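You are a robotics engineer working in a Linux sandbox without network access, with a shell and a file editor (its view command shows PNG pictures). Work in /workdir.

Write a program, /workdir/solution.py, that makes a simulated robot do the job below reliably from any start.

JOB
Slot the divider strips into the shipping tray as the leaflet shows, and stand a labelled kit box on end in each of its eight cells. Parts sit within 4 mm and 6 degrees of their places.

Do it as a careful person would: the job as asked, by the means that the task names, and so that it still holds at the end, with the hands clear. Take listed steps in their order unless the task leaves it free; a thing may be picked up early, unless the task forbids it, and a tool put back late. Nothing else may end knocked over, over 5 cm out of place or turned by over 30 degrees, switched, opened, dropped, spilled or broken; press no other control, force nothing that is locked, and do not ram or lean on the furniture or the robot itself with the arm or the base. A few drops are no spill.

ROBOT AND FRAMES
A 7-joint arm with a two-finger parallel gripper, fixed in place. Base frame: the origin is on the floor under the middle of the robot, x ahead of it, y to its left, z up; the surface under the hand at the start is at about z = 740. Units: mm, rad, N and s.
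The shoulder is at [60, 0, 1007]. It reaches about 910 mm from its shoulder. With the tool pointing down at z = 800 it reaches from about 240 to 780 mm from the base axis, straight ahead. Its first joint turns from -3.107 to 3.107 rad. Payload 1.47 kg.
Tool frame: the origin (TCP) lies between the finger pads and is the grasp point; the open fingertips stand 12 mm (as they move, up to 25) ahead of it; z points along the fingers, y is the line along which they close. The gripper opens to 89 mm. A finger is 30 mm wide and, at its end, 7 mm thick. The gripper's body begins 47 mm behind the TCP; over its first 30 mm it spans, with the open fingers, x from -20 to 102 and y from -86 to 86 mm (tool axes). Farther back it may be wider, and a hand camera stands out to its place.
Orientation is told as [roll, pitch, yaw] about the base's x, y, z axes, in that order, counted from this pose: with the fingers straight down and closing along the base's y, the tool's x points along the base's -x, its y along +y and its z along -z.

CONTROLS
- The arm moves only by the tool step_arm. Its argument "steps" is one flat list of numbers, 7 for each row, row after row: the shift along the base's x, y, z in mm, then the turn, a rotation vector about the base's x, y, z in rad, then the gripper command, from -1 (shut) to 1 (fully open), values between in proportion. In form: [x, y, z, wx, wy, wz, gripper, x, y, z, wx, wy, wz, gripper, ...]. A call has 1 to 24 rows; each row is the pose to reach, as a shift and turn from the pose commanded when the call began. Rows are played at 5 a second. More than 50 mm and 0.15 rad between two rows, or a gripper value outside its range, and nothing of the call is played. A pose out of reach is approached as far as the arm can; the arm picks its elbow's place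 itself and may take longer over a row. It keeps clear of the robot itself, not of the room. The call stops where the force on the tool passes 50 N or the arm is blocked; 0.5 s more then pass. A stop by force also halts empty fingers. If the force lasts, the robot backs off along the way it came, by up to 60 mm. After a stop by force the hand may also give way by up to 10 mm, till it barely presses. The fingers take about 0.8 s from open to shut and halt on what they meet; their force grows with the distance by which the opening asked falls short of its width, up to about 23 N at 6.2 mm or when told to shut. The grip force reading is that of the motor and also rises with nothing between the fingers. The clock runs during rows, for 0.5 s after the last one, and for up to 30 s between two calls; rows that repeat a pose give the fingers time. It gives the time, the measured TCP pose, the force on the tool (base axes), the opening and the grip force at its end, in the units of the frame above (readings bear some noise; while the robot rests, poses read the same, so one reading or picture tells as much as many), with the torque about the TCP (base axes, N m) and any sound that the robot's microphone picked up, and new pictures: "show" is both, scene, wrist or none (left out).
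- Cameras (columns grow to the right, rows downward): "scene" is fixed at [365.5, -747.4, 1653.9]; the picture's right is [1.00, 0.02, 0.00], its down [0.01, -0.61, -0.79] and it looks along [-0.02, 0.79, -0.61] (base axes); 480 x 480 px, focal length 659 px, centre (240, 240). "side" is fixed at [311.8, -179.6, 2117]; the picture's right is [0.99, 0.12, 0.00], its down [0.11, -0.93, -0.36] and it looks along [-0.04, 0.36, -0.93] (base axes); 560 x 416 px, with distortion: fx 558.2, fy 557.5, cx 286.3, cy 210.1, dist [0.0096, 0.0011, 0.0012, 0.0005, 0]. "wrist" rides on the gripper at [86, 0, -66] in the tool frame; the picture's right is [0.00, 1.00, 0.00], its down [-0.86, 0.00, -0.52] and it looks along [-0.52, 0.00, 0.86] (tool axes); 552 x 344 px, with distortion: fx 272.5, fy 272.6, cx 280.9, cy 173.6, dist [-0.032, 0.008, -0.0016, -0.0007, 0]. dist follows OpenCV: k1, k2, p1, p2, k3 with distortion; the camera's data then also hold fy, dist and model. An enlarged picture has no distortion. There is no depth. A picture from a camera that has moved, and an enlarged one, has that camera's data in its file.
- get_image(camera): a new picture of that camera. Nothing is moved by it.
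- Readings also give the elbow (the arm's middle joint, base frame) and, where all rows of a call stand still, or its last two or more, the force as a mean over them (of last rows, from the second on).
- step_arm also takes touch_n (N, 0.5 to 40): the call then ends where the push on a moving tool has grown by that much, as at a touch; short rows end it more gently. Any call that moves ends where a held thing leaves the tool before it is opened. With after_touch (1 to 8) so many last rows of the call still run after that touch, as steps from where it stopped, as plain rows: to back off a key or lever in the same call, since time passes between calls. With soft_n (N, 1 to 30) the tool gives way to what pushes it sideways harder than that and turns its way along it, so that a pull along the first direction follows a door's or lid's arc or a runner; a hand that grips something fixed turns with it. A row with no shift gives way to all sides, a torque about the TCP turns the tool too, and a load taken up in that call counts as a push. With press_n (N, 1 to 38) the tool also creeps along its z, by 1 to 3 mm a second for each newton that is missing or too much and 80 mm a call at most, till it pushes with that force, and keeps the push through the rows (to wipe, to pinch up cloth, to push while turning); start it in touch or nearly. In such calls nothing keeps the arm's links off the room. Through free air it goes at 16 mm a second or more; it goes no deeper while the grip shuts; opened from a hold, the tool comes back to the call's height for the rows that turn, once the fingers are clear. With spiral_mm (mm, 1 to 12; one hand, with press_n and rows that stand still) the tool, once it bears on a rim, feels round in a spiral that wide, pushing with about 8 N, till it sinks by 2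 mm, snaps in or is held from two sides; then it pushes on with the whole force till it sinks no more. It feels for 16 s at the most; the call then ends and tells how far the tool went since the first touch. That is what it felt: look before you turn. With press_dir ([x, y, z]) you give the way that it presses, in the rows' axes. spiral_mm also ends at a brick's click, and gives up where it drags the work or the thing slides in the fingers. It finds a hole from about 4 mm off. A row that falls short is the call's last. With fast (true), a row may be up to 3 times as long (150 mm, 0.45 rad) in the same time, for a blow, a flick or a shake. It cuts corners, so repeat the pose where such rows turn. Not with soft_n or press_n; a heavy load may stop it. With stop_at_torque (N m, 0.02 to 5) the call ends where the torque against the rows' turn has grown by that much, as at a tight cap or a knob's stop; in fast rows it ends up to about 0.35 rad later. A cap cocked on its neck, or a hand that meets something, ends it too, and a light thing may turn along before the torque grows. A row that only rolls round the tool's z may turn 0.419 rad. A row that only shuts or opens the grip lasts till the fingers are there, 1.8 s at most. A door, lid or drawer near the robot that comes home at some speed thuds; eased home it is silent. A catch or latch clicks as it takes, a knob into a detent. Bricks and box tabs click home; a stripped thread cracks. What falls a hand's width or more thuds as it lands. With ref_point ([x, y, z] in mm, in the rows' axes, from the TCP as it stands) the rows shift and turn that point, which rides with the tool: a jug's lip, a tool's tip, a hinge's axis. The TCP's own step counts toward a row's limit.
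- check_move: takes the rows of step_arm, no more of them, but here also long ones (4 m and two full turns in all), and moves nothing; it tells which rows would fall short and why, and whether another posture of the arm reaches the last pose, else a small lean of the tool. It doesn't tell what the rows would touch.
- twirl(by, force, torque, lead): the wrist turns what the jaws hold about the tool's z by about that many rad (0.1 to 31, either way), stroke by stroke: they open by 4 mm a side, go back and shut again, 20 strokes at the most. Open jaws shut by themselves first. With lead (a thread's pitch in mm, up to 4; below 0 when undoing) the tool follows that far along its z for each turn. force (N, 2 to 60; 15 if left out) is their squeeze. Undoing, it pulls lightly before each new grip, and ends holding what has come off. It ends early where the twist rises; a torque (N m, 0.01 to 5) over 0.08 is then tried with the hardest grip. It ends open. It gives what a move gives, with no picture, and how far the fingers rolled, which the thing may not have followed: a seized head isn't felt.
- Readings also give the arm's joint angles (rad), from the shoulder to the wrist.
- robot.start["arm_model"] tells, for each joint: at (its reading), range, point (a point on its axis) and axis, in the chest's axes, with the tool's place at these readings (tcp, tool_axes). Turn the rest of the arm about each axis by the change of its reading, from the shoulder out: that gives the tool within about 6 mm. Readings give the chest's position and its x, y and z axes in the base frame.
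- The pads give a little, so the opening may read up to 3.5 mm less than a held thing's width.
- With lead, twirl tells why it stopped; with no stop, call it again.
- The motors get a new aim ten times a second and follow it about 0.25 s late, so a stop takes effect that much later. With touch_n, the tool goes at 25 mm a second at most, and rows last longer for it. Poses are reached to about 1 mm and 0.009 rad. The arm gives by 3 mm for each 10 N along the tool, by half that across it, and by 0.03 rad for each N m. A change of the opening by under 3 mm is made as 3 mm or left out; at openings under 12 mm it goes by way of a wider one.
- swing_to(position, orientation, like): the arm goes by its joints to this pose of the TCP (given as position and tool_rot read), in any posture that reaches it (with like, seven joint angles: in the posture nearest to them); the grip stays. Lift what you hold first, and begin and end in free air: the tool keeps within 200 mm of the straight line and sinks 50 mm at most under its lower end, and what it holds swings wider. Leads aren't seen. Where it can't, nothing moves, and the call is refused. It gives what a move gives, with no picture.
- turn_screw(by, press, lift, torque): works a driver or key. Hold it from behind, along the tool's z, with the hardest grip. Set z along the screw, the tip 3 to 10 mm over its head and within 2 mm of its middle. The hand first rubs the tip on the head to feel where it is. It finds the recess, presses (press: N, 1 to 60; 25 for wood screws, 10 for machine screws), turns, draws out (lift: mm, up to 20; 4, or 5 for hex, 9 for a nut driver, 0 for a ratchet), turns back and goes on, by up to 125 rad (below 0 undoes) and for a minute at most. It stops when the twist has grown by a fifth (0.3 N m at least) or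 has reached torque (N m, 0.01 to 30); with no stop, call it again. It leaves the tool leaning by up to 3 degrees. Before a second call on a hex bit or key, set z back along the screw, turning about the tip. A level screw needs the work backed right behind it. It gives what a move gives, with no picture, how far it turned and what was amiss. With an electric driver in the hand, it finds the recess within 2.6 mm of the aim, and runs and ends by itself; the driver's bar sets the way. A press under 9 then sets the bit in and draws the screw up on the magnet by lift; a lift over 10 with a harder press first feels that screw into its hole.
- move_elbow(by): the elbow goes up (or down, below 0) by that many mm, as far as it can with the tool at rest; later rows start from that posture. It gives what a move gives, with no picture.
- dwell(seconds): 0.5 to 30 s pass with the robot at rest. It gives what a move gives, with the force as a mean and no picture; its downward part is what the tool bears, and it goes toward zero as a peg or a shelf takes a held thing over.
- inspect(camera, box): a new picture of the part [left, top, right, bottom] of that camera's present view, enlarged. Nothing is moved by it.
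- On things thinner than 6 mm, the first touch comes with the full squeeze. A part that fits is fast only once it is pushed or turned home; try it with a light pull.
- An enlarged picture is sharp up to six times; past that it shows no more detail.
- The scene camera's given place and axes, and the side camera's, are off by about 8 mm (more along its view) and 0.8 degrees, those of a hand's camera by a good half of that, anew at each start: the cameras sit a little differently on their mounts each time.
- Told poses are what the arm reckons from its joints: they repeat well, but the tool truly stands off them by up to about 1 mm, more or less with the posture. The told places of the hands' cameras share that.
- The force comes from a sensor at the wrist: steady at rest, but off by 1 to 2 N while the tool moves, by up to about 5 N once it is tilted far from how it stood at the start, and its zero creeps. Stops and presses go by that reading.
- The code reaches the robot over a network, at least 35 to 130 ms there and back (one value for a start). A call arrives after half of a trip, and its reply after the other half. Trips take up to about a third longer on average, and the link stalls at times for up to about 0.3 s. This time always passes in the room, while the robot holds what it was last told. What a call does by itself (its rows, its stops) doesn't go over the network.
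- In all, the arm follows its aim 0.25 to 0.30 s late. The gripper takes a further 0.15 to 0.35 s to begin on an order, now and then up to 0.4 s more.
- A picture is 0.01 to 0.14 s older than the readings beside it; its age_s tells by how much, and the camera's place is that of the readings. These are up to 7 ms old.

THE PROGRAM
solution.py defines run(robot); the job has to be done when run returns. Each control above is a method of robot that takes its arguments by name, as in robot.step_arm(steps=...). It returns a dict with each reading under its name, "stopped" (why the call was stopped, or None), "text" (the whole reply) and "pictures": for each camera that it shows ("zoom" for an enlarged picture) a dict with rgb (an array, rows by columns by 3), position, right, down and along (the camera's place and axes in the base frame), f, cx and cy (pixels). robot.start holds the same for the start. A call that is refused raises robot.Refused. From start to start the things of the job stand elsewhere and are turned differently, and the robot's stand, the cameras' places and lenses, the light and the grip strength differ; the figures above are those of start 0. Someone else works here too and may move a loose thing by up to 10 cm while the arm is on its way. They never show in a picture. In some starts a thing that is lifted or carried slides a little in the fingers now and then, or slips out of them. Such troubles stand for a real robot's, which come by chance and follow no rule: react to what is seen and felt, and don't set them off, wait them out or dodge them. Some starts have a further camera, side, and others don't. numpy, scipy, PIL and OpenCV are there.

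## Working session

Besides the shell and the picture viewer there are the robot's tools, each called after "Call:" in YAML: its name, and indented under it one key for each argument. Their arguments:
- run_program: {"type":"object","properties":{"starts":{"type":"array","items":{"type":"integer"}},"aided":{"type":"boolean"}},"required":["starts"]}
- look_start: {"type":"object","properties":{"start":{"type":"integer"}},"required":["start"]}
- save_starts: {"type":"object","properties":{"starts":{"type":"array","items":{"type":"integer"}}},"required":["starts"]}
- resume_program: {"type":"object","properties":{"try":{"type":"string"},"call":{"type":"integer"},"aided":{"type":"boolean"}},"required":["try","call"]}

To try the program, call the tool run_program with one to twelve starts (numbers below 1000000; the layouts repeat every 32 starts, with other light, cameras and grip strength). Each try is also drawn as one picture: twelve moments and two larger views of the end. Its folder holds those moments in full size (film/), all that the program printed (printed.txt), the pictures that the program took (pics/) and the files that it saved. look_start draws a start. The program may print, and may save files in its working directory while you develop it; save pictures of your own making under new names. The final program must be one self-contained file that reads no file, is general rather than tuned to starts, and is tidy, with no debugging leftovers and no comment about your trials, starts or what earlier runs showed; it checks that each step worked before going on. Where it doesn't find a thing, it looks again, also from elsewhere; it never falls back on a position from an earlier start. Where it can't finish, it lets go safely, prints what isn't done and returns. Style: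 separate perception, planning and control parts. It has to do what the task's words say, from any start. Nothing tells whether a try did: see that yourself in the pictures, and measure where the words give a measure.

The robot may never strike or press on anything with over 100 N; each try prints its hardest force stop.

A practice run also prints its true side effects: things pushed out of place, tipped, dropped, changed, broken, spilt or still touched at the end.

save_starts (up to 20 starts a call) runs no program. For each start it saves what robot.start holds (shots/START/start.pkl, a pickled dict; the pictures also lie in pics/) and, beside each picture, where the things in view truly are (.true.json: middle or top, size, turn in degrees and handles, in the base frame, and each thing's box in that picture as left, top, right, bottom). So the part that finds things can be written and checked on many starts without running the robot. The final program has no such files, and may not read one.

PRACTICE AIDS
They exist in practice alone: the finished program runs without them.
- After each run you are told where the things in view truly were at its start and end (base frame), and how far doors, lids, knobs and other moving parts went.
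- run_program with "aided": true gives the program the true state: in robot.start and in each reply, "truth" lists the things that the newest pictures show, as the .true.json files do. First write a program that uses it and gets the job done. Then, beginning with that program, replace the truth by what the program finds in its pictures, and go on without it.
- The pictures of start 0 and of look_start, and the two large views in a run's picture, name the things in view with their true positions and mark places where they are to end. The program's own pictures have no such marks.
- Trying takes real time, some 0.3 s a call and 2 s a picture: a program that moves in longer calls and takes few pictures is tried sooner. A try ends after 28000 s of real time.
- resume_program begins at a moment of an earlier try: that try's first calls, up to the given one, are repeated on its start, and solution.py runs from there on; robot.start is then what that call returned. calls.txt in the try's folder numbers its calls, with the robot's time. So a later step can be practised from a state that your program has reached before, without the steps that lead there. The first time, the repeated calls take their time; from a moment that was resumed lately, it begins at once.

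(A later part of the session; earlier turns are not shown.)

```bash
cd /workdir && ls && wc -l src/*.py && cat build.sh final.sh && cat dev/harness.py dev/exp9.py dev/cfg.py dev/drop.py
```

```text
__pycache__
build.sh
dev
final.sh
keep
mont.py
pics
runs
shots
solution.py
src
start0
viz
   146 src/00_geometry.py
   217 src/10_models.py
   108 src/15_hand.py
   265 src/20_fit.py
   210 src/25_find.py
   221 src/27_scene.py
    91 src/30_plan.py
   122 src/33_grips.py
   242 src/36_moves.py
   144 src/40_control.py
   429 src/50_job.py
  2195 total
#!/bin/bash
# build.sh [extra files...]
cd /workdir; cat src/*.py "$@" > solution.py; python3 -m py_compile solution.py && wc -l solution.py
#!/bin/bash
cd /workdir; cat src/*.py | grep -vE '^\s*trace\(|# dev$' > solution.py; python3 -m py_compile solution.py && wc -l solution.py


import pickle as _pk, traceback as _tb, time as _tm, copy as _cp
_MODELS = {m.name: m for m in (BOX, WHITE, BEIGE, LEAFLET, HOLDER)}
def _snap(p):
    if p is None or not getattr(p, 'scene', None): return None
    s = p.scene
    return _cp.deepcopy(dict(mount=p.cameras.mount, offset=p.cameras.offset, tray=s.tray.frame, seated=[PLACES.index(x) for x in s.seated],
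                loose=[(t.model.name, t.frame) for t in s.loose], fixtures=[(t.model.name, t.frame) for t in s.fixtures.values()],
                table=None if s.table is None else s.table.points[s.table.vertices], upset=p.upset, stale=p.stale, bearing=p.work_bearing, hold=p.hold, asked=p.arm.asked_opening,
                held=s.loose.index(p.held) if p.held in s.loose else None))
def _restore(p, d):
    p.cameras.mount, p.cameras.offset, p.work_bearing = d['mount'], d['offset'], d['bearing']
    s = p.scene = Scene(d['tray'])
    for k in d['seated']: s.mark(PLACES[k], True)
    s.loose = [Thing(_MODELS[n], f) for n, f in d['loose']]
    s.fixtures = {_MODELS[n]: Thing(_MODELS[n], f) for n, f in d['fixtures']}
    s.table = None if d.get('table') is None else ConvexHull(d['table']); p.upset = d.get('upset'); p.hold = d['hold']; p.arm.asked_opening = d['asked']
    p.held = None if d['held'] is None else s.loose[d['held']]
class _Rec:
    def __init__(s, r):
        s._r = r; s.start = r.start; s.Refused = r.Refused; s.packer = None; s.hook = None; s.truth = []
        s.log = [('start', {}, s._strip(r.start))]
    def _strip(s, rep):
        d = dict(rep); d['pictures'] = {k: {a: b for a, b in v.items() if a != 'rgb'} for k, v in rep.get('pictures', {}).items()}
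        return d
    def __getattr__(s, name):
        def call(**kw):
            s.log[-1][2]['state'] = _snap(s.packer)
            if s.hook: kw = s.hook(name, kw)
            rep = getattr(s._r, name)(**kw)
            s.log.append((name, kw, s._strip(rep)))
            if rep.get('truth') and rep.get('pictures'): s.truth = rep['truth']
            if 'position' in rep and name != 'inspect':
                print('  #%d t%.0f' % (len(s.log) - 1, rep['t']), rep['position'], rep['tool_rot'], rep['contact_force'], rep['opening'], (rep['stopped'] or '')[11:60], *[l for l in rep['text'].split('\n') if l.startswith(('heard', 'out of'))])
            return rep
        return call
def _match(start):
    import glob, os
    def key(r): return str([[(v['position'], v['cx'], v['age_s']) for v in r.get('pictures', {}).values()]])
    for f in sorted(glob.glob('/workdir/runs/*/log.pkl'), reverse=True):
        old = _pk.load(open(f, 'rb'))
        for k, (n, kw, r) in enumerate(old):
            if r.get('text') == start.get('text') and key(r) == key(start) and abs([q for _, _, q in old[:k + 1] if 't' in q][-1]['t'] - start['t']) < 40 and np.allclose([q for _, _, q in old[:k + 1] if 't' in q][-1]['position'], start['position'], atol=1): return f.split('/')[-2], k, old
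def run(robot):
    rec = _Rec(robot)
    np.set_printoptions(precision=2, suppress=True, linewidth=200)
    g = globals()
    try:
        if robot.start.get('t') != 0:
            folder, call, old = _match(robot.start); print('resumed', folder, call)
            rec.start = _pk.load(open(f'/workdir/runs/{folder}/first.pkl', 'rb'))
            p = Packer(rec)
            rec.log = old[:call + 1]
            for n, k, r in rec.log: r['earlier'] = True
            p.arm.reading = [r for n, k, r in rec.log if n != 'inspect' and 'position' in r][-1]
            _restore(p, old[call][2]['state']); p.stale = old[call][2]['state'].get('stale', p.scene.table is None)
        else:
            p = Packer(rec)
        _pk.dump(rec.start, open('first.pkl', 'wb'))
        rec.packer = p
        if 'experiment' in g: experiment(p, rec)
        else: print('NOT DONE' if p.pack() else 'DONE')
    except Exception:
        print('CRASH', _tb.format_exc())
    rec.log[-1][2]['state'] = _snap(rec.packer)
    _pk.dump(rec.log, open('log.pkl', 'wb'))
    import resource; print('cpu', _tm.process_time(), 'MB', resource.getrusage(0).ru_maxrss // 1024)
    print(' ' * 3000)


def experiment(p, rec):
    """Goes on until no part lies about any more."""
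    p.MOVES = globals().get('MOVES', 6)
    for place in PLACES:
        if place in p.scene.seated: continue
        ok = p.fill(place)
        print('FILLED' if ok else 'NOT DONE', PLACES.index(place))
        if not ok or all(t.upright for t in p.scene.loose): break
MOVES = 9


def emulate(p, rec, picks, salt=0, span=(2.5, 7.5)):
    """Opens the fingers once in mid-carry, as a stand-in for a slip."""
    rng = np.random.default_rng(int(abs(rec.start['pictures']['scene']['position'][0]) * 1000) + salt)
    which, when = rng.choice(picks), rng.uniform(*span)
    print('DROP plan', which, round(when, 1))
    st = dict(t0=None, done=False)
    plain = p.arm._call
    def call(control, **kw):
        if not p.held: st['t0'] = None
        elif st['t0'] is None: st['t0'] = p.arm.reading['t']
        if not st['done'] and p.held and len(p.scene.seated) == which and 'steps' in kw:
            rows = np.reshape(kw['steps'], (-1, 7))
            k = int(max(0, (st['t0'] + when - rec.log[-1][2].get('t', p.arm.reading['t'])) / 0.2))
            if k < len(rows) - 2:
                st['done'] = True
                rows = rows[:k + 4]; rows[k:, 6] = 2 * (p.held.model.size[1] + 9) / 89 - 1
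                with contextlib.suppress(Trouble): plain(control, **dict(kw, steps=rows.ravel().tolist()))
                with contextlib.suppress(Trouble): plain(control, steps=[0, 0, 0, 0, 0, 0, -1])
                print('DROP at call', len(rec.log) - 1, apply(inverse(p.scene.tray.frame), (p.arm.tool @ p.hold)[:3, 3]))
                raise Trouble('the held thing left the tool (emulated)')
        return plain(control, **kw)
    p.arm._call = call
    return st
def report(p, rec, since):
    T = {}
    for n, k, r in rec.log[since:]:
        for t in r.get('truth', []): T[(t['name'], tuple(np.round(np.array(t['centre']) / 8)))] = t
    back = inverse(p.scene.tray.frame)
    for t in T.values():
        if t['tilt'] > 4 and ('box' in t['name'] or 'divider' in t['name']):
            near = min(p.scene.loose, key=lambda x: np.linalg.norm(x.middle - t['centre']), default=None)
            print('TRUE', t['name'][:12], 'tray frame', apply(back, t['centre']).round(), 'r', round(radius(t['centre'])), 'tilt', t['tilt'], t['foot_top_z'],
                  'found', near and (near.model.name[:5], (near.middle - t['centre']).round(1), round(tilt_of(near.frame) / DEG), round(np.arcsin(abs(near.frame[2, 1])) / DEG)))
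```

```bash
cd /workdir && cat src/50_job.py
```

```text
# ======================================================================================
# The job
# ======================================================================================

class Packer:
    """Fills the tray's places one by one, and takes stock anew whenever a step goes amiss."""

    MOVES = 14   # how many moves may be spent on one place

    def __init__(self, robot):
        self.arm = Arm(robot)
        self.cameras = Cameras(robot, self.arm)
        overview = self.cameras.first["scene"]
        self.work_bearing = bearing(overview.on_level(overview.centre, TABLE))
        self.scene = None
        self.stale = True     # whether things may have moved since they were last seen
        self.upset = None     # where a part last fell or was pushed
        self.held, self.hold = None, None   # the part in the fingers, and its pose in the tool frame

    # ---- getting about and looking ----

    def travel(self, goal, margin=20.0):
        """Goes to a tool pose on a route that is clear of all that is known."""
        points = [hand_points(int(max(self.arm.opening, self.arm.asked_opening)))]
        if self.held:
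            points.append(apply(self.hold, self.held.model.skin))
        if max(lean_of(self.arm.tool), lean_of(goal)) > 50 * DEG:
            points.append(Block(pose(LAST_JOINT), (100, 100, 50)).skin(25.0))
        blocks = self.scene.blocks(but=self.held) if self.scene else []
        legs = plan_route(self.arm.tool, goal, np.vstack(points), blocks, margin)
        if not legs:
            raise Trouble("there is no clear route")
        for leg in legs:
            if not is_near(self.arm.tool, leg[-1], 1.5, 0.6):
                self.arm.follow(leg, speed=140.0 if self.held else 230.0)

    def look_at(self, point, twisted=90, pitch=0.3, distance=300.0):
        """A view of a point from high enough to be clear of the leaflet."""
        self.travel(view_pose(self.cameras.on_tool, point, distance, twisted * DEG, pitch))
        return self.cameras.near()

    def look_along(self, reach, half_angle, twisted=90):
        """Views along an arc over the table."""
        leftmost = min(self.work_bearing + half_angle * DEG, MAST_BEARING - 8 * DEG * (reach > 600))
        angles = np.linspace(self.work_bearing - half_angle * DEG, leftmost, 7)
        if bearing(self.arm.tool[:3, 3]) > self.work_bearing:
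            angles = angles[::-1]
        return [self.look_at(polar(angle, reach, TABLE + 110), twisted) for angle in angles]

    def look_around(self, point):
        """Views of one spot from all sides."""
        spot = polar(min(bearing(point), MAST_BEARING - 10 * DEG), np.clip(radius(point), 400, 720), TABLE + 80)
        return [self.look_at(spot, twisted, pitch) for twisted, pitch in ((140, 0.0), (90, 0.5), (0, 0.0), (-90, -0.2))]

    def straighten_arm(self):
        self.arm.asked_opening = FULL_OPENING
        self.arm.follow(sweep(self.arm.tool, raised(self.arm.tool, max(TABLE + 370 - self.arm.tool[2, 3], 0))))
        self.arm.swing(pose(polar(self.work_bearing, 450, TABLE + 370), pointing_down(self.work_bearing + 90 * DEG)))

    def calibrate(self, views):
        """Finds the tray, and from more views of it how the camera sits on the hand."""
        fits = [fit for view in views for fit in find_resting([view], TRAY, pose(TABLE * Z), 3)]
        fits = [fit_pose([fit.matches[0][0]], TRAY, fit.frame, freedom((8, 8, 18), (0, 0, 1)), grain=2.0)
                for fit in fits if fit.matches]
        best = max(fits, key=lambda fit: fit.merit, default=None)
        trace("first tray", None, best)
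        if not best or not best.holds(0.4, 9.0):
            raise Trouble("the tray wasn't found")
        tray = best.frame
        views += self.look_around(tray[:3, 3])
        for _ in range(2):
            result = calibrate_mount(views, tray)
            if not result:
                raise Trouble("the tray wasn't seen well enough")
            self.cameras.mount, tray = result
        trace(f"mount {self.cameras.mount[:3, 3]} {rotvec_of(self.cameras.mount) / DEG} tray {tray[:3, 3]}", None)
        self.scene = Scene(facing_the_robot(tray))

    def find_tray(self, views):
        if self.scene:
            return self.scene.find_tray(views + self.cameras.fixed(self.scene.tray.middle))
        with contextlib.suppress(Trouble):
            self.calibrate(views)
        return self.scene is not None

    def take_stock(self):
        """Looks the table over; where things are missing, looks again from other places."""
        self.straighten_arm()
        before = self.scene.loose if self.scene else None
        views = [] if self.upset is None else self.look_around(self.upset)
        for reach, half_angle, twisted in ((560, 60, 90), (700, 50, 90), (420, 80, 60)):
            views += self.look_along(reach, half_angle, twisted)
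            if not self.find_tray(views):
                continue
            scene, cameras = self.scene, self.cameras
            self.stale, self.work_bearing = False, bearing(scene.tray.middle)
            scene.survey(views, before)
            if cameras.offset is None:
                cameras.offset = calibrate_fixed([cameras.afar(scene.tray.middle, span) for span in (1100, 440)],
                                                 [scene.tray, *scene.others()])
            trace("stock " + str([(t.model.name[:5], *np.round(t.middle[:2]).tolist(), round(tilt_of(t.frame) / DEG)) for t in self.scene.others()]), None)
            if LEAFLET in scene.fixtures and not any(map(scene.lacking, (WHITE, BEIGE, BOX))):
                return
        if self.stale:
            raise Trouble("the tray wasn't found")

    # ---- taking a part and putting it down ----

    def reach_for(self, part, grip):
        """Brings the fingers to either side of a part's faces."""
        arm, scene = self.arm, self.scene
        if part.upright:
            arm.asked_opening = 70
            self.travel(raised(part.frame @ grip.tool, 70 if part.model is BOX else 115), margin=12.0)
            view = self.cameras.near()
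            if not scene.confirm(part, [view], on_the_level(part.frame, 9, 4)) or scene.gone(view, but=part):
                raise Trouble(f"the {part.model.name} or a part near it isn't where it was")
            arm.asked_opening = grip.opening
            arm.follow(sweep(arm.tool, within_reach(part.frame @ grip.approach[0])), speed=120.0)
        else:
            arm.asked_opening = grip.opening
            self.travel(part.frame @ grip.approach[0], margin=12.0)
        if arm.move(part.frame @ grip.tool, touch=4.0):
            raise Trouble(f"the fingers met something on their way to the {part.model.name}")
        if part.upright and not scene.confirm(part, [self.cameras.near()], freedom((6, 3, 1), (0.5, 0.5, 2)), 0.35):
            raise Trouble(f"the {part.model.name} isn't between the fingers")

    def straddle(self, strip, grip):
        """Brings the fingers to the long edges of a flat strip; where it lies on something, feels for that first."""
        arm = self.arm
        arm.asked_opening = FULL_OPENING
        self.travel(raised(strip.frame @ grip.approach[0], 40), margin=12.0)
        if not self.scene.confirm(strip, [self.cameras.near()], on_the_level(strip.frame, 9, 4)):
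            raise Trouble(f"the {strip.model.name} isn't where it was")
        above, *steps = strip.frame @ grip.approach
        arm.move(above, speed=100.0)
        flush = grip.depth < strip.model.size[1]
        if flush:
            arm.move(shifted(steps[0], 8 * Z), touch=4.0)
            arm.move(shifted(steps[0], -7 * Z), speed=8.0, touch=2.0)
            arm.press(3.0, rows=3)
            lift = max(arm.tool[2, 3] + 2 - steps[0][2, 3], -4.0)
            steps = [shifted(step, lift * Z) for step in steps]
        elif arm.move(steps[0], touch=3.0):
            raise Trouble(f"the fingers met something on their way to the {strip.model.name}")
        arm.follow(steps, speed=5.0, touch=9.0)
        if apart(arm.tool, steps[-1])[1] > 1.5 * DEG:
            raise Trouble(f"the fingers didn't get past the {strip.model.name}")
        if flush:
            arm.press(2.0)
        strip.frame = arm.tool @ grip.hold

    def pick(self, part, grip):
        arm = self.arm
        width = part.model.size[2 if grip.depth else 1]
        (self.straddle if grip.depth else self.reach_for)(part, grip)
        arm.grip(width - 3 if grip.depth else 0)
        if not -2.0 < arm.opening - width < 6.0:
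            raise Trouble(f"the fingers didn't close on the {part.model.name}")
        self.held, self.hold = part, inverse(arm.tool) @ part.frame
        arm.move(raised(arm.tool, 12 if part.model is BOX and part.upright else 24), speed=50.0)
        skew = 0 if grip.depth else abs(grip.tool[1, 2]) / DEG
        self.measure_hold(self.cameras.both(part.middle), roll=4 + skew)

    def still_holds(self):
        return self.arm.opening > max(self.held.model.size[1] - 3.0, self.arm.asked_opening + 1.0)

    def measure_hold(self, views, roll=1.0):
        """Finds how the part now sits in the fingers; it may have slid or turned between the pads.

        Tells whether the views were good enough for that.
        """
        part = self.held
        if not self.still_holds():
            raise Trouble(f"the {part.model.name} slipped out of the fingers")
        part.frame = self.arm.tool @ self.hold
        pads = inverse(self.hold) @ PADS
        near = fit_pose(views, part.model, part.frame, freedom((3, 1.4, 3), (roll, 1.5, 0.7), pads))
        rough = search_pose(views, part.model, part.frame, freedom((12, 0, 14), (roll, 14, 0), pads), 2.5)
        far = fit_pose(views, part.model, rough, freedom((3, 1.4, 6), (1, 1.5, 0.7), pads))
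        trace("hold", part, near, far)
        fit = far if far.count > 1.05 * near.count else near
        if fit.holds(0.35, 1.4):
            part.frame, self.hold = fit.frame, inverse(self.arm.tool) @ fit.frame
        return part.frame is fit.frame

    def carry_low(self):
        way = low_way(self.scene, self.held, self.arm.tool)
        if len(way) > 1:
            self.arm.follow(way, speed=140.0)

    def let_go(self, gap=5.5):
        self.arm.grip(np.clip(self.arm.opening + gap, 16, FULL_OPENING))
        self.held = None
        self.arm.move(within_reach(shifted(self.arm.tool, way_out(self.arm.tool))), speed=50.0)

    def set_down(self):
        """Puts the held part down where it can be taken in a better way."""
        part, arm, room = self.held, self.arm, Room(self.scene, self.held)
        opening = min(round(arm.opening) + 11, FULL_OPENING)
        rest = choose_rest(room, itertools.chain.from_iterable(rests_of(room)), self.hold, opening, leeway=5.0)
        if rest is None:
            raise Trouble(f"there is no room to put the {part.model.name} down")
        trace(f"rest {rest[:3, 3]} tilt {tilt_of(rest) / DEG:.0f} lean {lean_of(rest @ inverse(self.hold)) / DEG:.0f}", None)
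        self.travel(shifted(rest, 16 * Z) @ inverse(self.hold), margin=10.0)
        self.measure_hold(self.cameras.both(Thing(part.model, rest).middle), roll=4.0)
        if not arm.move(shifted(rest, 6 * Z) @ inverse(self.hold), touch=4.0):
            arm.move(shifted(rest, -2 * Z) @ inverse(self.hold), speed=10.0, touch=2.5)
        part.frame = rest
        self.let_go(gap=11.0)
        self.upset = part.middle
        if not self.scene.confirm(part, self.cameras.both(part.middle), on_the_level(rest, 12, 6)):
            raise Trouble(f"the {part.model.name} wasn't seen where it was put down")

    # ---- parts that the hand can't get at ----

    def roll(self, move):
        """Tips a flat box onto its side."""
        arm, across = self.arm, move.hinge[:3, 1]
        arm.asked_opening = FULL_OPENING
        self.travel(shifted(move.tool, 6 * across + 50 * Z), margin=12.0)
        if not self.scene.confirm(move.part, [self.cameras.near()], on_the_level(move.part.frame, 3, 2), 0.4):
            raise Trouble("the fallen box isn't where it was")
        if arm.move(shifted(move.tool, 6 * across + 5 * Z), touch=4.0):
            raise Trouble("the fingers met something on their way to the fallen box")
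        arm.move(shifted(move.tool, -3 * across + 5 * Z), touch=4.0)
        arm.press(13.0, rows=5)
        move = Roll(move.part, shifted(move.hinge, -3 * across), arm.tool)
        for _ in range(6):
            done = apart(move.tool, arm.tool)[1] / DEG
            if done > 75:
                break
            drift = arm.tool[:3, 3] - rolled(move, done)[:3, 3]
            with contextlib.suppress(Trouble):
                arm.press(13.0, [shifted(rolled(move, angle), drift) for angle in np.arange(done + 1.7, 80, 1.7)], rows=0)
            self.cameras.afar(move.part.middle)  # dev
        arm.move(shifted(arm.tool, -25 * across + 12 * Z), speed=30.0)
        arm.move(arm.tool @ pose(-50 * Z), speed=50.0)

    def drag(self, path, opening):
        """Sets the fingertips on a part at the path's first pose and draws it along."""
        self.arm.grip(opening)
        self.arm.move(shifted(path[0], 10 * Z), touch=4.0)
        if not self.arm.move(shifted(path[0], -12 * Z), speed=10.0, touch=3.0):
            raise Trouble("the fingers didn't come down on the part")
        start = self.arm.tool[2, 3] - path[0][2, 3]
        self.arm.press(5.0, [shifted(tool, start * Z) for tool in (*path[1:], path[-1])])
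        self.arm.move(raised(self.arm.tool, 20), speed=50.0)

    def slide(self, move):
        self.travel(shifted(move.path[0], 40 * Z), margin=12.0)
        self.drag(move.path, move.opening)

    # ---- putting it in its place ----

    def tool_for(self, place, offset):
        """The tool pose that has the held part at an offset (tray's axes) from its place."""
        tray = self.scene.tray.frame
        frame, _ = placing_pose(place.model, tray @ place.frame, self.hold, tray)
        return shifted(frame, tray[:3, :3] @ offset) @ inverse(self.hold)

    def sight_tray(self, views):
        return self.scene.confirm(self.scene.tray, views, on_the_level(self.scene.tray.frame, 6, 2), support=0.55)

    def follow_tray(self):
        """Looks for the tray round where it was, with the part still in the fingers."""
        views = []
        for twisted in (90, 0, -90)[::1 if twist(self.arm.tool) > 0 else -1]:
            heading = bearing(self.scene.tray.middle) + twisted * DEG
            tool = pose(np.r_[self.scene.tray.middle[:2], TABLE + 400], pointing_down(heading)) @ pose(70 * X)
            self.travel(within_reach(tool))
            views.append(self.cameras.near())
            views[-1].screens.append(self.held.model.hull.at(self.arm.tool @ self.hold))
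        self.held.frame = self.arm.tool @ self.hold
        if not self.scene.find_tray(views):
            raise Trouble("the tray isn't where it was")

    def line_up(self, place, height):
        """Measures the hold and the tray and brings the part over its place; tells whether the tray was there."""
        for _ in range(3):
            views = self.cameras.both((self.scene.tray.middle + self.arm.tool[:3, 3] - 50 * Z) / 2)
            if not self.measure_hold(views):
                raise Trouble(f"the {place.model.name} wasn't made out in the fingers")
            if not self.sight_tray(views):
                return False
            goal = within_reach(self.tool_for(place, np.r_[release_offset(self.scene, place, self.hold)[:2], height]))
            distance, angle = apart(self.arm.tool, goal)
            close = distance < 4 and angle < 1.5 * DEG
            if not close and self.arm.move(goal, touch=5.0):
                return False
            self.arm.settle(goal)
            if close:
                break
        return True

    def insert(self, place):
        entry, clear = entry_height(self.scene, place)
        offset = release_offset(self.scene, place, self.hold)
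        for nudge in ((0, 0), (0, 0), (0, 0), (1.2, 0), (-1.2, 0), (0, 1.2), (0, -1.2)):
            self.travel(within_reach(self.tool_for(place, (clear + 22) * Z)))
            if not self.line_up(place, clear + 22):
                self.follow_tray()
                continue
            if self.arm.move(self.tool_for(place, np.r_[offset[:2], entry + 5]), touch=5.0):
                continue
            if not self.line_up(place, entry + 5):
                continue
            aside = release_offset(self.scene, place, self.hold) + place.frame[:3, :2] @ nudge
            self.arm.settle(self.tool_for(place, np.r_[aside[:2], entry + 5]))
            self.arm.move(self.tool_for(place, aside), touch=6.0)
            left = (self.arm.tool @ self.hold)[2, 3] - self.scene.target(place)[2, 3]
            trace(f"left {left:.1f}", None)
            if left < (bite_of(BOX, self.hold) + 10 if place.model is BOX else 5):
                self.scene.loose.remove(self.held)
                self.scene.mark(place, seated=True)
                self.let_go()
                return
        raise Trouble(f"the {place.model.name} didn't go into its place")

    def measure_at(self, place):
        """Looks from above and from the front how a part sits in its place."""
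        arm, scene = self.arm, self.scene
        arm.asked_opening = FULL_OPENING
        if np.linalg.norm(arm.tool[:2, 3] - scene.target(place)[:2, 3]) > 80:
            tools = [frame @ pose(axes=pointing_down(0)) for frame in like_poses(TRAY, scene.target(place))]
            self.travel(raised(min(tools, key=lambda tool: abs(twist(tool))), 250))
        arm.move(raised(arm.tool, TABLE + 240 + 20 * (place.model is BOX) - arm.tool[2, 3]))
        views = [self.cameras.near()]
        aside = arm.tool[:3, 1] * np.sign(arm.tool[:3, 1] @ (SHOULDER - arm.tool[:3, 3]))
        arm.move(within_reach(shifted(arm.tool, 70 * aside + 10 * Z)))
        views += self.cameras.both(scene.tray.middle)
        if arm.askew:
            arm.swing(arm.tool)
        scene.confirm(scene.tray, views, on_the_level(scene.tray.frame, 6, 2), support=0.4)
        return scene.fit_at(place, views)

    def centre(self, box, shift):
        """Slides a box lengthwise within its cell."""
        length = shift @ box[:3, 0]
        start = pose(apply(box, -25 * np.sign(length) * X + (BOX.size[2] + fingertips(0)) * Z), self.arm.tool[:3, :3])
        self.arm.asked_opening = 0
        self.arm.move(shifted(start, 25 * Z))
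        self.drag([shifted(start, share * (length + 1.5 * np.sign(length)) * box[:3, 0]) for share in (0, 0.5, 1)], 0)

    def check(self, place):
        """Makes sure that the part sits in its place, a box near the middle of its cell."""
        fit = self.measure_at(place)
        for _ in range(3 * (place.model is BOX)):
            shift = self.scene.miss(place, fit)
            if not (fit.holds() and 2.6 < np.linalg.norm(shift[:2]) < 7 and abs(shift @ fit.frame[:3, 0]) > 1):
                break
            self.centre(fit.frame, shift)
            fit = self.measure_at(place)
        if not self.scene.is_seated(place, fit):
            self.scene.mark(place, seated=False)
            self.upset = self.scene.target(place)[:3, 3]
            raise Trouble(f"the {place.model.name} doesn't sit in its place")

    # ---- the whole job ----

    def make(self, move, place):
        """Carries out a move toward filling a place."""
        trace(f"--- place {PLACES.index(place)} {type(move).__name__} {move.part.middle} tilt {tilt_of(move.part.frame) / DEG:.0f}" + (f" cost {move.grip.cost:.0f} open {move.grip.opening} depth {move.grip.depth} lean {lean_of(move.part.frame @ move.grip.tool) / DEG:.0f}" if isinstance(move, Take) else ""), None)
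        if not isinstance(move, Take):
            self.stale, self.upset = True, move.part.middle
            (self.roll if isinstance(move, Roll) else self.slide)(move)
            return
        stood = move.part.upright
        self.pick(*move)
        if not fit_for_tray(place.model, self.hold):
            self.set_down()
            return
        if stood and place.model is BOX:
            self.carry_low()
        self.insert(place)

    def free_hand(self):
        """After trouble: puts down what the fingers hold, and takes them off what they touch."""
        arm = self.arm
        if self.held and self.still_holds():
            with contextlib.suppress(Trouble):
                self.set_down()
        if self.held:
            self.upset = arm.tool[:3, 3]
            self.scene.loose = [part for part in self.scene.loose if part is not self.held]
            if self.still_holds():
                arm.move(shifted(arm.tool, (TABLE + 40 - arm.tool[2, 3]) * Z), touch=4.0)
        if self.held or arm.tool[2, 3] < TABLE + 200:
            self.let_go()

    def fill(self, place):
        """Tells whether the place could be filled."""
        tried, stumped = [], 0
        for _ in range(self.MOVES):
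            try:
                if self.stale:
                    self.free_hand()
                    self.take_stock()
                if place in self.scene.seated:
                    self.check(place)
                    return True
                move = next_move(self.scene, place, tried)
                if not move:
                    stumped += 1
                    raise Trouble(f"no {place.model.name} is there to be taken")
                tried.append((type(move), move.part.frame))
                self.make(move, place)
            except Trouble as trouble:
                print(f"Looking again: {trouble}.")
                self.stale = True
                if stumped > 1:
                    break
        return False

    def pack(self):
        """Fills the places in their order and takes the hand away; gives the places that stay empty."""
        all(map(self.fill, PLACES))
        for step in (self.free_hand, self.straighten_arm):
            with contextlib.suppress(Trouble):
                step()
        return [place for place in PLACES if not self.scene or place not in self.scene.seated]


def run(robot):
    empty = collections.Counter(place.model.name for place in Packer(robot).pack())
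    if empty:
        print("Not done. Still to go into the tray: " + ", ".join(f"{count} x {name}" for name, count in empty.items()))
    else:
        print("The four strips and the eight boxes are in the tray.")
```

```bash
cd /workdir && cat src/00_geometry.py src/15_hand.py src/30_plan.py
```

```text
"""Slots four divider strips into a shipping tray and stands a kit box in each of its eight cells.

The file has five parts: geometry and part models, perception, planning, control, and the job
that ties them together. Lengths are in mm, angles in rad, poses are 4 x 4 matrices.
"""
import collections
import contextlib
import copy
import functools
import itertools

import cv2
import numpy as np
from scipy import ndimage
from scipy.interpolate import interp1d
from scipy.optimize import least_squares
from scipy.spatial import ConvexHull
from scipy.spatial.transform import Rotation, Slerp

# ======================================================================================
# Geometry
# ======================================================================================

X, Y, Z = np.eye(3)
DEG = np.pi / 180
HALF_TURN = np.diag([-1.0, -1.0, 1.0, 1.0])


def wrap(angle):
    return (angle + np.pi) % (2 * np.pi) - np.pi


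def unit(v):
    return v / np.maximum(np.linalg.norm(v, axis=-1, keepdims=True), 1e-9)


def turn(rotvec):
    return Rotation.from_rotvec(rotvec).as_matrix()


def rotvec_of(matrix):
    return Rotation.from_matrix(matrix[:3, :3]).as_rotvec()


def swing_between(a, b):
    """The least turn (rotation vector) that takes one direction to another."""
    axis = np.cross(a, b)
    return unit(axis) * np.arctan2(np.linalg.norm(axis), a @ b)


def pose(place=(0, 0, 0), axes=np.eye(3)):
    result = np.eye(4)
    result[:3, :3], result[:3, 3] = axes, place
    return result


def level_pose(x, y, z, yaw):
    return pose((x, y, z), turn(Z * yaw))


def inverse(frame):
    return pose(-frame[:3, :3].T @ frame[:3, 3], frame[:3, :3].T)


def apply(frame, points):
    return np.asarray(points, float) @ frame[:3, :3].T + frame[:3, 3]


def shifted(frame, shift):
    return pose(frame[:3, 3] + shift, frame[:3, :3])


def turned_about(frame, point, rotvec):
    rotation = turn(rotvec)
    return pose(point - rotation @ point, rotation) @ frame


def nudged(frame, step):
    """The pose after a small shift (step[:3]) and turn (step[3:]) along its own axes."""
    return frame @ pose(step[:3], turn(step[3:]))


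def yaw_of(frame):
    return np.arctan2(frame[1, 0], frame[0, 0])


def tilt_of(frame):
    return np.arccos(np.clip(frame[2, 2], -1, 1))


def apart(a, b):
    """Distance and angle between two poses."""
    return np.linalg.norm(a[:3, 3] - b[:3, 3]), np.linalg.norm(rotvec_of(inverse(a) @ b))


def is_near(a, b, distance, degrees):
    return np.all(np.less(apart(a, b), (distance, degrees * DEG)))


def depth_inside(outline, points):
    """How far points lie inside a convex outline on the level."""
    return -(points[..., :2] @ outline.equations[:, :2].T + outline.equations[:, 2]).max(axis=-1)


class Block:
    """A cuboid, given by the pose of its middle and its half sizes."""

    def __init__(self, frame, half):
        self.frame, self.half = frame, np.asarray(half, float)

    @classmethod
    def between(cls, low, high):
        low, high = np.asarray(low, float), np.asarray(high, float)
        return cls(pose((low + high) / 2), np.abs(high - low) / 2)

    def at(self, frame):
        return Block(frame @ self.frame, self.half)

    def grown(self, margin):
        return Block(self.frame, self.half + margin)

    def corners(self):
        return apply(self.frame, np.array(list(itertools.product((-1, 1), repeat=3))) * self.half)

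    def skin(self, spacing, edges_only=False):
        """Points spread over the faces."""
        ticks = [np.linspace(-h, h, int(np.ceil(2 * h / spacing)) + 1) for h in self.half]
        points = np.stack(np.meshgrid(*ticks), axis=-1).reshape(-1, 3)
        return apply(self.frame, points[np.isclose(np.abs(points), self.half).sum(axis=1) > edges_only])

    def distance(self, points):
        """How far points lie outside (above 0) or inside (below 0)."""
        excess = np.abs(apply(inverse(self.frame), points)) - self.half
        return np.linalg.norm(np.maximum(excess, 0), axis=-1) + np.minimum(excess.max(axis=-1), 0)

    def hides(self, points, eye):
        """Which of the points it hides from the eye."""
        back = inverse(self.frame)
        start = apply(back, points)
        ray = apply(back, eye) - start
        ray[np.abs(ray) < 1e-9] = 1e-9
        a, b = (-self.half - start) / ray, (self.half - start) / ray
        enter, leave = np.minimum(a, b).max(axis=-1), np.maximum(a, b).min(axis=-1)
        return (enter < leave) & (leave > 0) & (enter < 1)


# ======================================================================================
# Model of the arm and the hand
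# ======================================================================================

SHOULDER = np.array([60.0, 0.0, 1007.0])
UPPER_ARM, FOREARM, WRIST_OFFSET, FOREARM_KINK = 298.0, 351.0, 76.0, 12.75 * DEG
STRETCH = UPPER_ARM + FOREARM - 5
LAST_JOINT = -247.0 * Z   # in the tool frame
PADS = pose(12 * Z)       # the middle of the pads, in the tool frame
TWIST_LIMIT = 155 * DEG
FULL_OPENING = 89.0
MAST_BEARING = 97 * DEG   # beyond this, the elbow comes near the mast on the robot's stand


def fingertips(opening):
    """How far the fingertips stand ahead of the TCP; the fingers swing on 55 mm links."""
    return np.sqrt(55 ** 2 - (opening / 2 - 9) ** 2) - 30


def finger_blocks(opening):
    """The fingers in the tool frame: their thin ends, their shanks and their knuckles."""
    tip, inside = fingertips(opening), opening / 2
    return [Block.between((-half_width, side * inside, tip - start), (half_width, side * (inside + thick), tip - end))
            for side in (-1, 1)
            for half_width, thick, start, end in ((15, 7, 0, 7), (16, 12, 7, 40), (20, 32, 40, 75))]


def body_blocks(opening):
    """The fingers' links, the gripper's body, the camera and the wrist, in the tool frame."""
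    links = opening / 2 + 42
    return [Block.between((-20, -links, -110), (20, links, -47)), Block.between((-40, -65, -175), (40, 65, -77)),
            Block.between((20, -48, -110), (108, 48, -47)), Block.between((-50, -50, -300), (50, 50, -175))]


@functools.lru_cache
def hand_points(opening):
    return np.vstack([block.skin(7.0) for block in finger_blocks(opening)]
                     + [block.skin(*how) for block in body_blocks(opening) for how in ((20.0,), (7.0, True))])


def arm_blocks(tool, elbow):
    """The column, the upper arm and the forearm, roughly."""
    joints = [np.r_[SHOULDER[:2], TABLE], SHOULDER, np.asarray(elbow), apply(tool, LAST_JOINT)]
    return [Block(pose((a + b) / 2, turn(swing_between(Z, b - a))), (65, 65, np.linalg.norm(b - a) / 2 + 50))
            for a, b in zip(joints, joints[1:])]


def pointing_down(heading):
    """Tool axes with the fingers straight down and the camera's side toward `heading`."""
    return turn(Z * heading) @ np.diag([1.0, -1.0, -1.0])


def lean_and_heading(tool):
    """Splits a tool's orientation into a lean (rotation vector) and the heading before that lean."""
    lean = swing_between(-Z, tool[:3, 2])
    return lean, yaw_of(turn(-lean) @ tool[:3, :3])


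def bearing(point):
    return np.arctan2(point[1] - SHOULDER[1], point[0] - SHOULDER[0])


def radius(point):
    return np.hypot(point[0] - SHOULDER[0], point[1] - SHOULDER[1])


def polar(angle, distance, height):
    return np.array([SHOULDER[0] + distance * np.cos(angle), SHOULDER[1] + distance * np.sin(angle), height])


def lean_of(tool):
    return np.pi - tilt_of(tool)


def twist(tool):
    """How far the last joint is wound from the middle of its range, if the tool doesn't lean much."""
    return wrap(lean_and_heading(tool)[1] - bearing(apply(tool, LAST_JOINT)))


def spare_reach(tool):
    """How much further the arm could stretch at this tool pose."""
    last_joint = apply(tool, LAST_JOINT) - SHOULDER
    along = last_joint @ tool[:3, 2]
    return STRETCH - np.hypot(along, np.linalg.norm(last_joint - along * tool[:3, 2]) - WRIST_OFFSET)


class Posture:
    """The arm at a tool pose, with its elbow up and in its upright plane."""

    def __init__(self, tool):
        axis, last_joint = tool[:3, 2], apply(tool, LAST_JOINT) - SHOULDER
        forearm = unit(last_joint)
        for _ in range(4):
            out = unit(forearm - (forearm @ axis) * axis)
            wrist = last_joint - WRIST_OFFSET * out
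            span, ahead = np.clip(np.linalg.norm(wrist), 100, STRETCH), unit(wrist * (1, 1, 0))
            slope = (np.arctan2(wrist[2], wrist @ ahead) - FOREARM_KINK
                     - np.arccos((FOREARM ** 2 + span ** 2 - UPPER_ARM ** 2) / (2 * FOREARM * span)))
            forearm = np.cos(slope) * ahead + np.sin(slope) * Z
        self.spine = SHOULDER + wrist - np.outer((0, 60, 120, 180), forearm)
        self.bend = np.arccos(forearm @ axis)
        roll = np.arccos(np.clip(unit(np.cross(forearm, axis)) @ np.cross(Z, ahead), -1, 1))
        wound = twist(tool) + wrap(np.arctan2(np.cross(tool[:3, 0], out) @ axis, out @ tool[:3, 0]) - twist(tool))
        self.easy = (np.linalg.norm(wrist) < STRETCH and wrist @ ahead > 200 and bearing(self.spine[0]) < MAST_BEARING
                     and 25 * DEG < self.bend < 165 * DEG and roll < 125 * DEG
                     and max(abs(wound), abs(twist(tool))) < TWIST_LIMIT)


# ======================================================================================
# Planning: routes
# ======================================================================================

def within_reach(tool, pivot=None):
    """The tool pose, leaned outward about the pivot as far as is needed to reach it."""
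    pivot = apply(tool, 40 * Z) if pivot is None else pivot
    axis = unit(np.cross(pivot - SHOULDER, Z))
    for angle in np.arange(0, 50, 0.5) * DEG:
        leaned = turned_about(tool, pivot, axis * angle)
        if spare_reach(leaned) > 0:
            break
    return leaned


def raised(tool, by):
    return within_reach(shifted(tool, by * Z))


def sweep(start, goal, inward=0.0):
    """Tool poses from start to goal round the arm's first axis, wound the way the last joint allows."""
    ends = []
    for tool in (start, goal):
        lean, heading = lean_and_heading(tool)
        angle = bearing(tool[:3, 3])
        wound = angle + twist(tool)
        ends.append([angle, radius(tool[:3, 3]), tool[2, 3], wound + wrap(heading - wound), *lean])
    count = int(max(apart(start, goal)[0] / 12, abs(ends[1][3] - ends[0][3]) / 0.08)) + 2
    values = np.linspace(*ends, count)
    values[:, 1] -= inward * np.sin(np.linspace(0, np.pi, count))
    return [within_reach(pose(polar(*value[:3]), turn(value[4:]) @ pointing_down(value[3])))
            for value in values[1:-1]] + [goal]


def gaps(points, frames, blocks, most):
    """For each block nearby, its distance (up to `most`) from points that are carried through these poses."""
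    cloud = np.concatenate([apply(frame, points) for frame in frames])
    low, high = cloud.min(axis=0), cloud.max(axis=0)
    for block in blocks:
        middle, extent = block.frame[:3, 3], np.abs(block.frame[:3, :3]) @ block.half + abs(most)
        if np.all((middle + extent > low) & (middle - extent < high)):
            near = cloud[cloud[:, 2] < middle[2] + extent[2]]
            yield block.distance(near[(np.abs(near - middle) < extent).all(axis=1)]).min(initial=most)


def clearance(points, frames, blocks, most):
    return min(gaps(points, frames, blocks, most), default=most)


def is_clear(points, frames, blocks, margin):
    return all(gap >= margin for gap in gaps(points, frames, blocks, margin))


def plan_route(start, goal, points, blocks, margin):
    """Legs from start to goal: up, across at the lowest height that keeps the margin, and down."""
    best, widest = None, 4.0
    for rise, inward in itertools.product((0, 15, 30, 45, 60, 80, 100, 125, 150, 175, 220, 280), (0, 50, 110)):
        height = goal[2, 3] + rise
        first, last = raised(start, max(height - start[2, 3], 0)), raised(goal, rise)
        across = sweep(first, last, inward)
        room = clearance(points, [first, *across], blocks, margin)
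        if room > widest + 1 or room >= margin:
            best, widest = [sweep(start, first), across, sweep(last, goal)], room
        if room >= margin:
            break
    return best


def view_pose(camera_on_tool, point, distance, twisted, pitch):
    """The tool pose that has the point a little above the picture's middle, clear of the fingers."""
    axes = pointing_down(bearing(point) + twisted) @ turn(Y * pitch)
    camera = pose(axes=axes) @ camera_on_tool
    return within_reach(pose(point - apply(camera, (0, -0.09 * distance, distance)), axes), point)


def lifting_spot(scene, part):
    """Where a part is best lifted: beside the tray, away from the table's edges and well within reach."""
    side = np.sign(apply(inverse(scene.tray.frame), part.middle)[0])
    return apply(scene.tray.frame, (205 * side, 15, part.model.size[2] / 2))


def low_way(scene, box, tool):
    """Tool poses that carry a held box just over the table toward its lifting spot, as far as the way is clear."""
    way = (lifting_spot(scene, box) - box.middle) * (1, 1, 0)
    points = np.vstack([hand_points(BOX.size[1]), apply(inverse(tool) @ box.frame, BOX.skin)])
    blocks = scene.blocks(but=box)
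    margin = max(clearance(points, [tool], blocks, 12.0) - 1, 3.0)
    steps = (shifted(tool, distance * unit(way)) for distance in np.arange(10, np.linalg.norm(way), 10))
    return list(itertools.takewhile(lambda step: spare_reach(step) > 0 and is_clear(points, [step], blocks, margin), steps))
```

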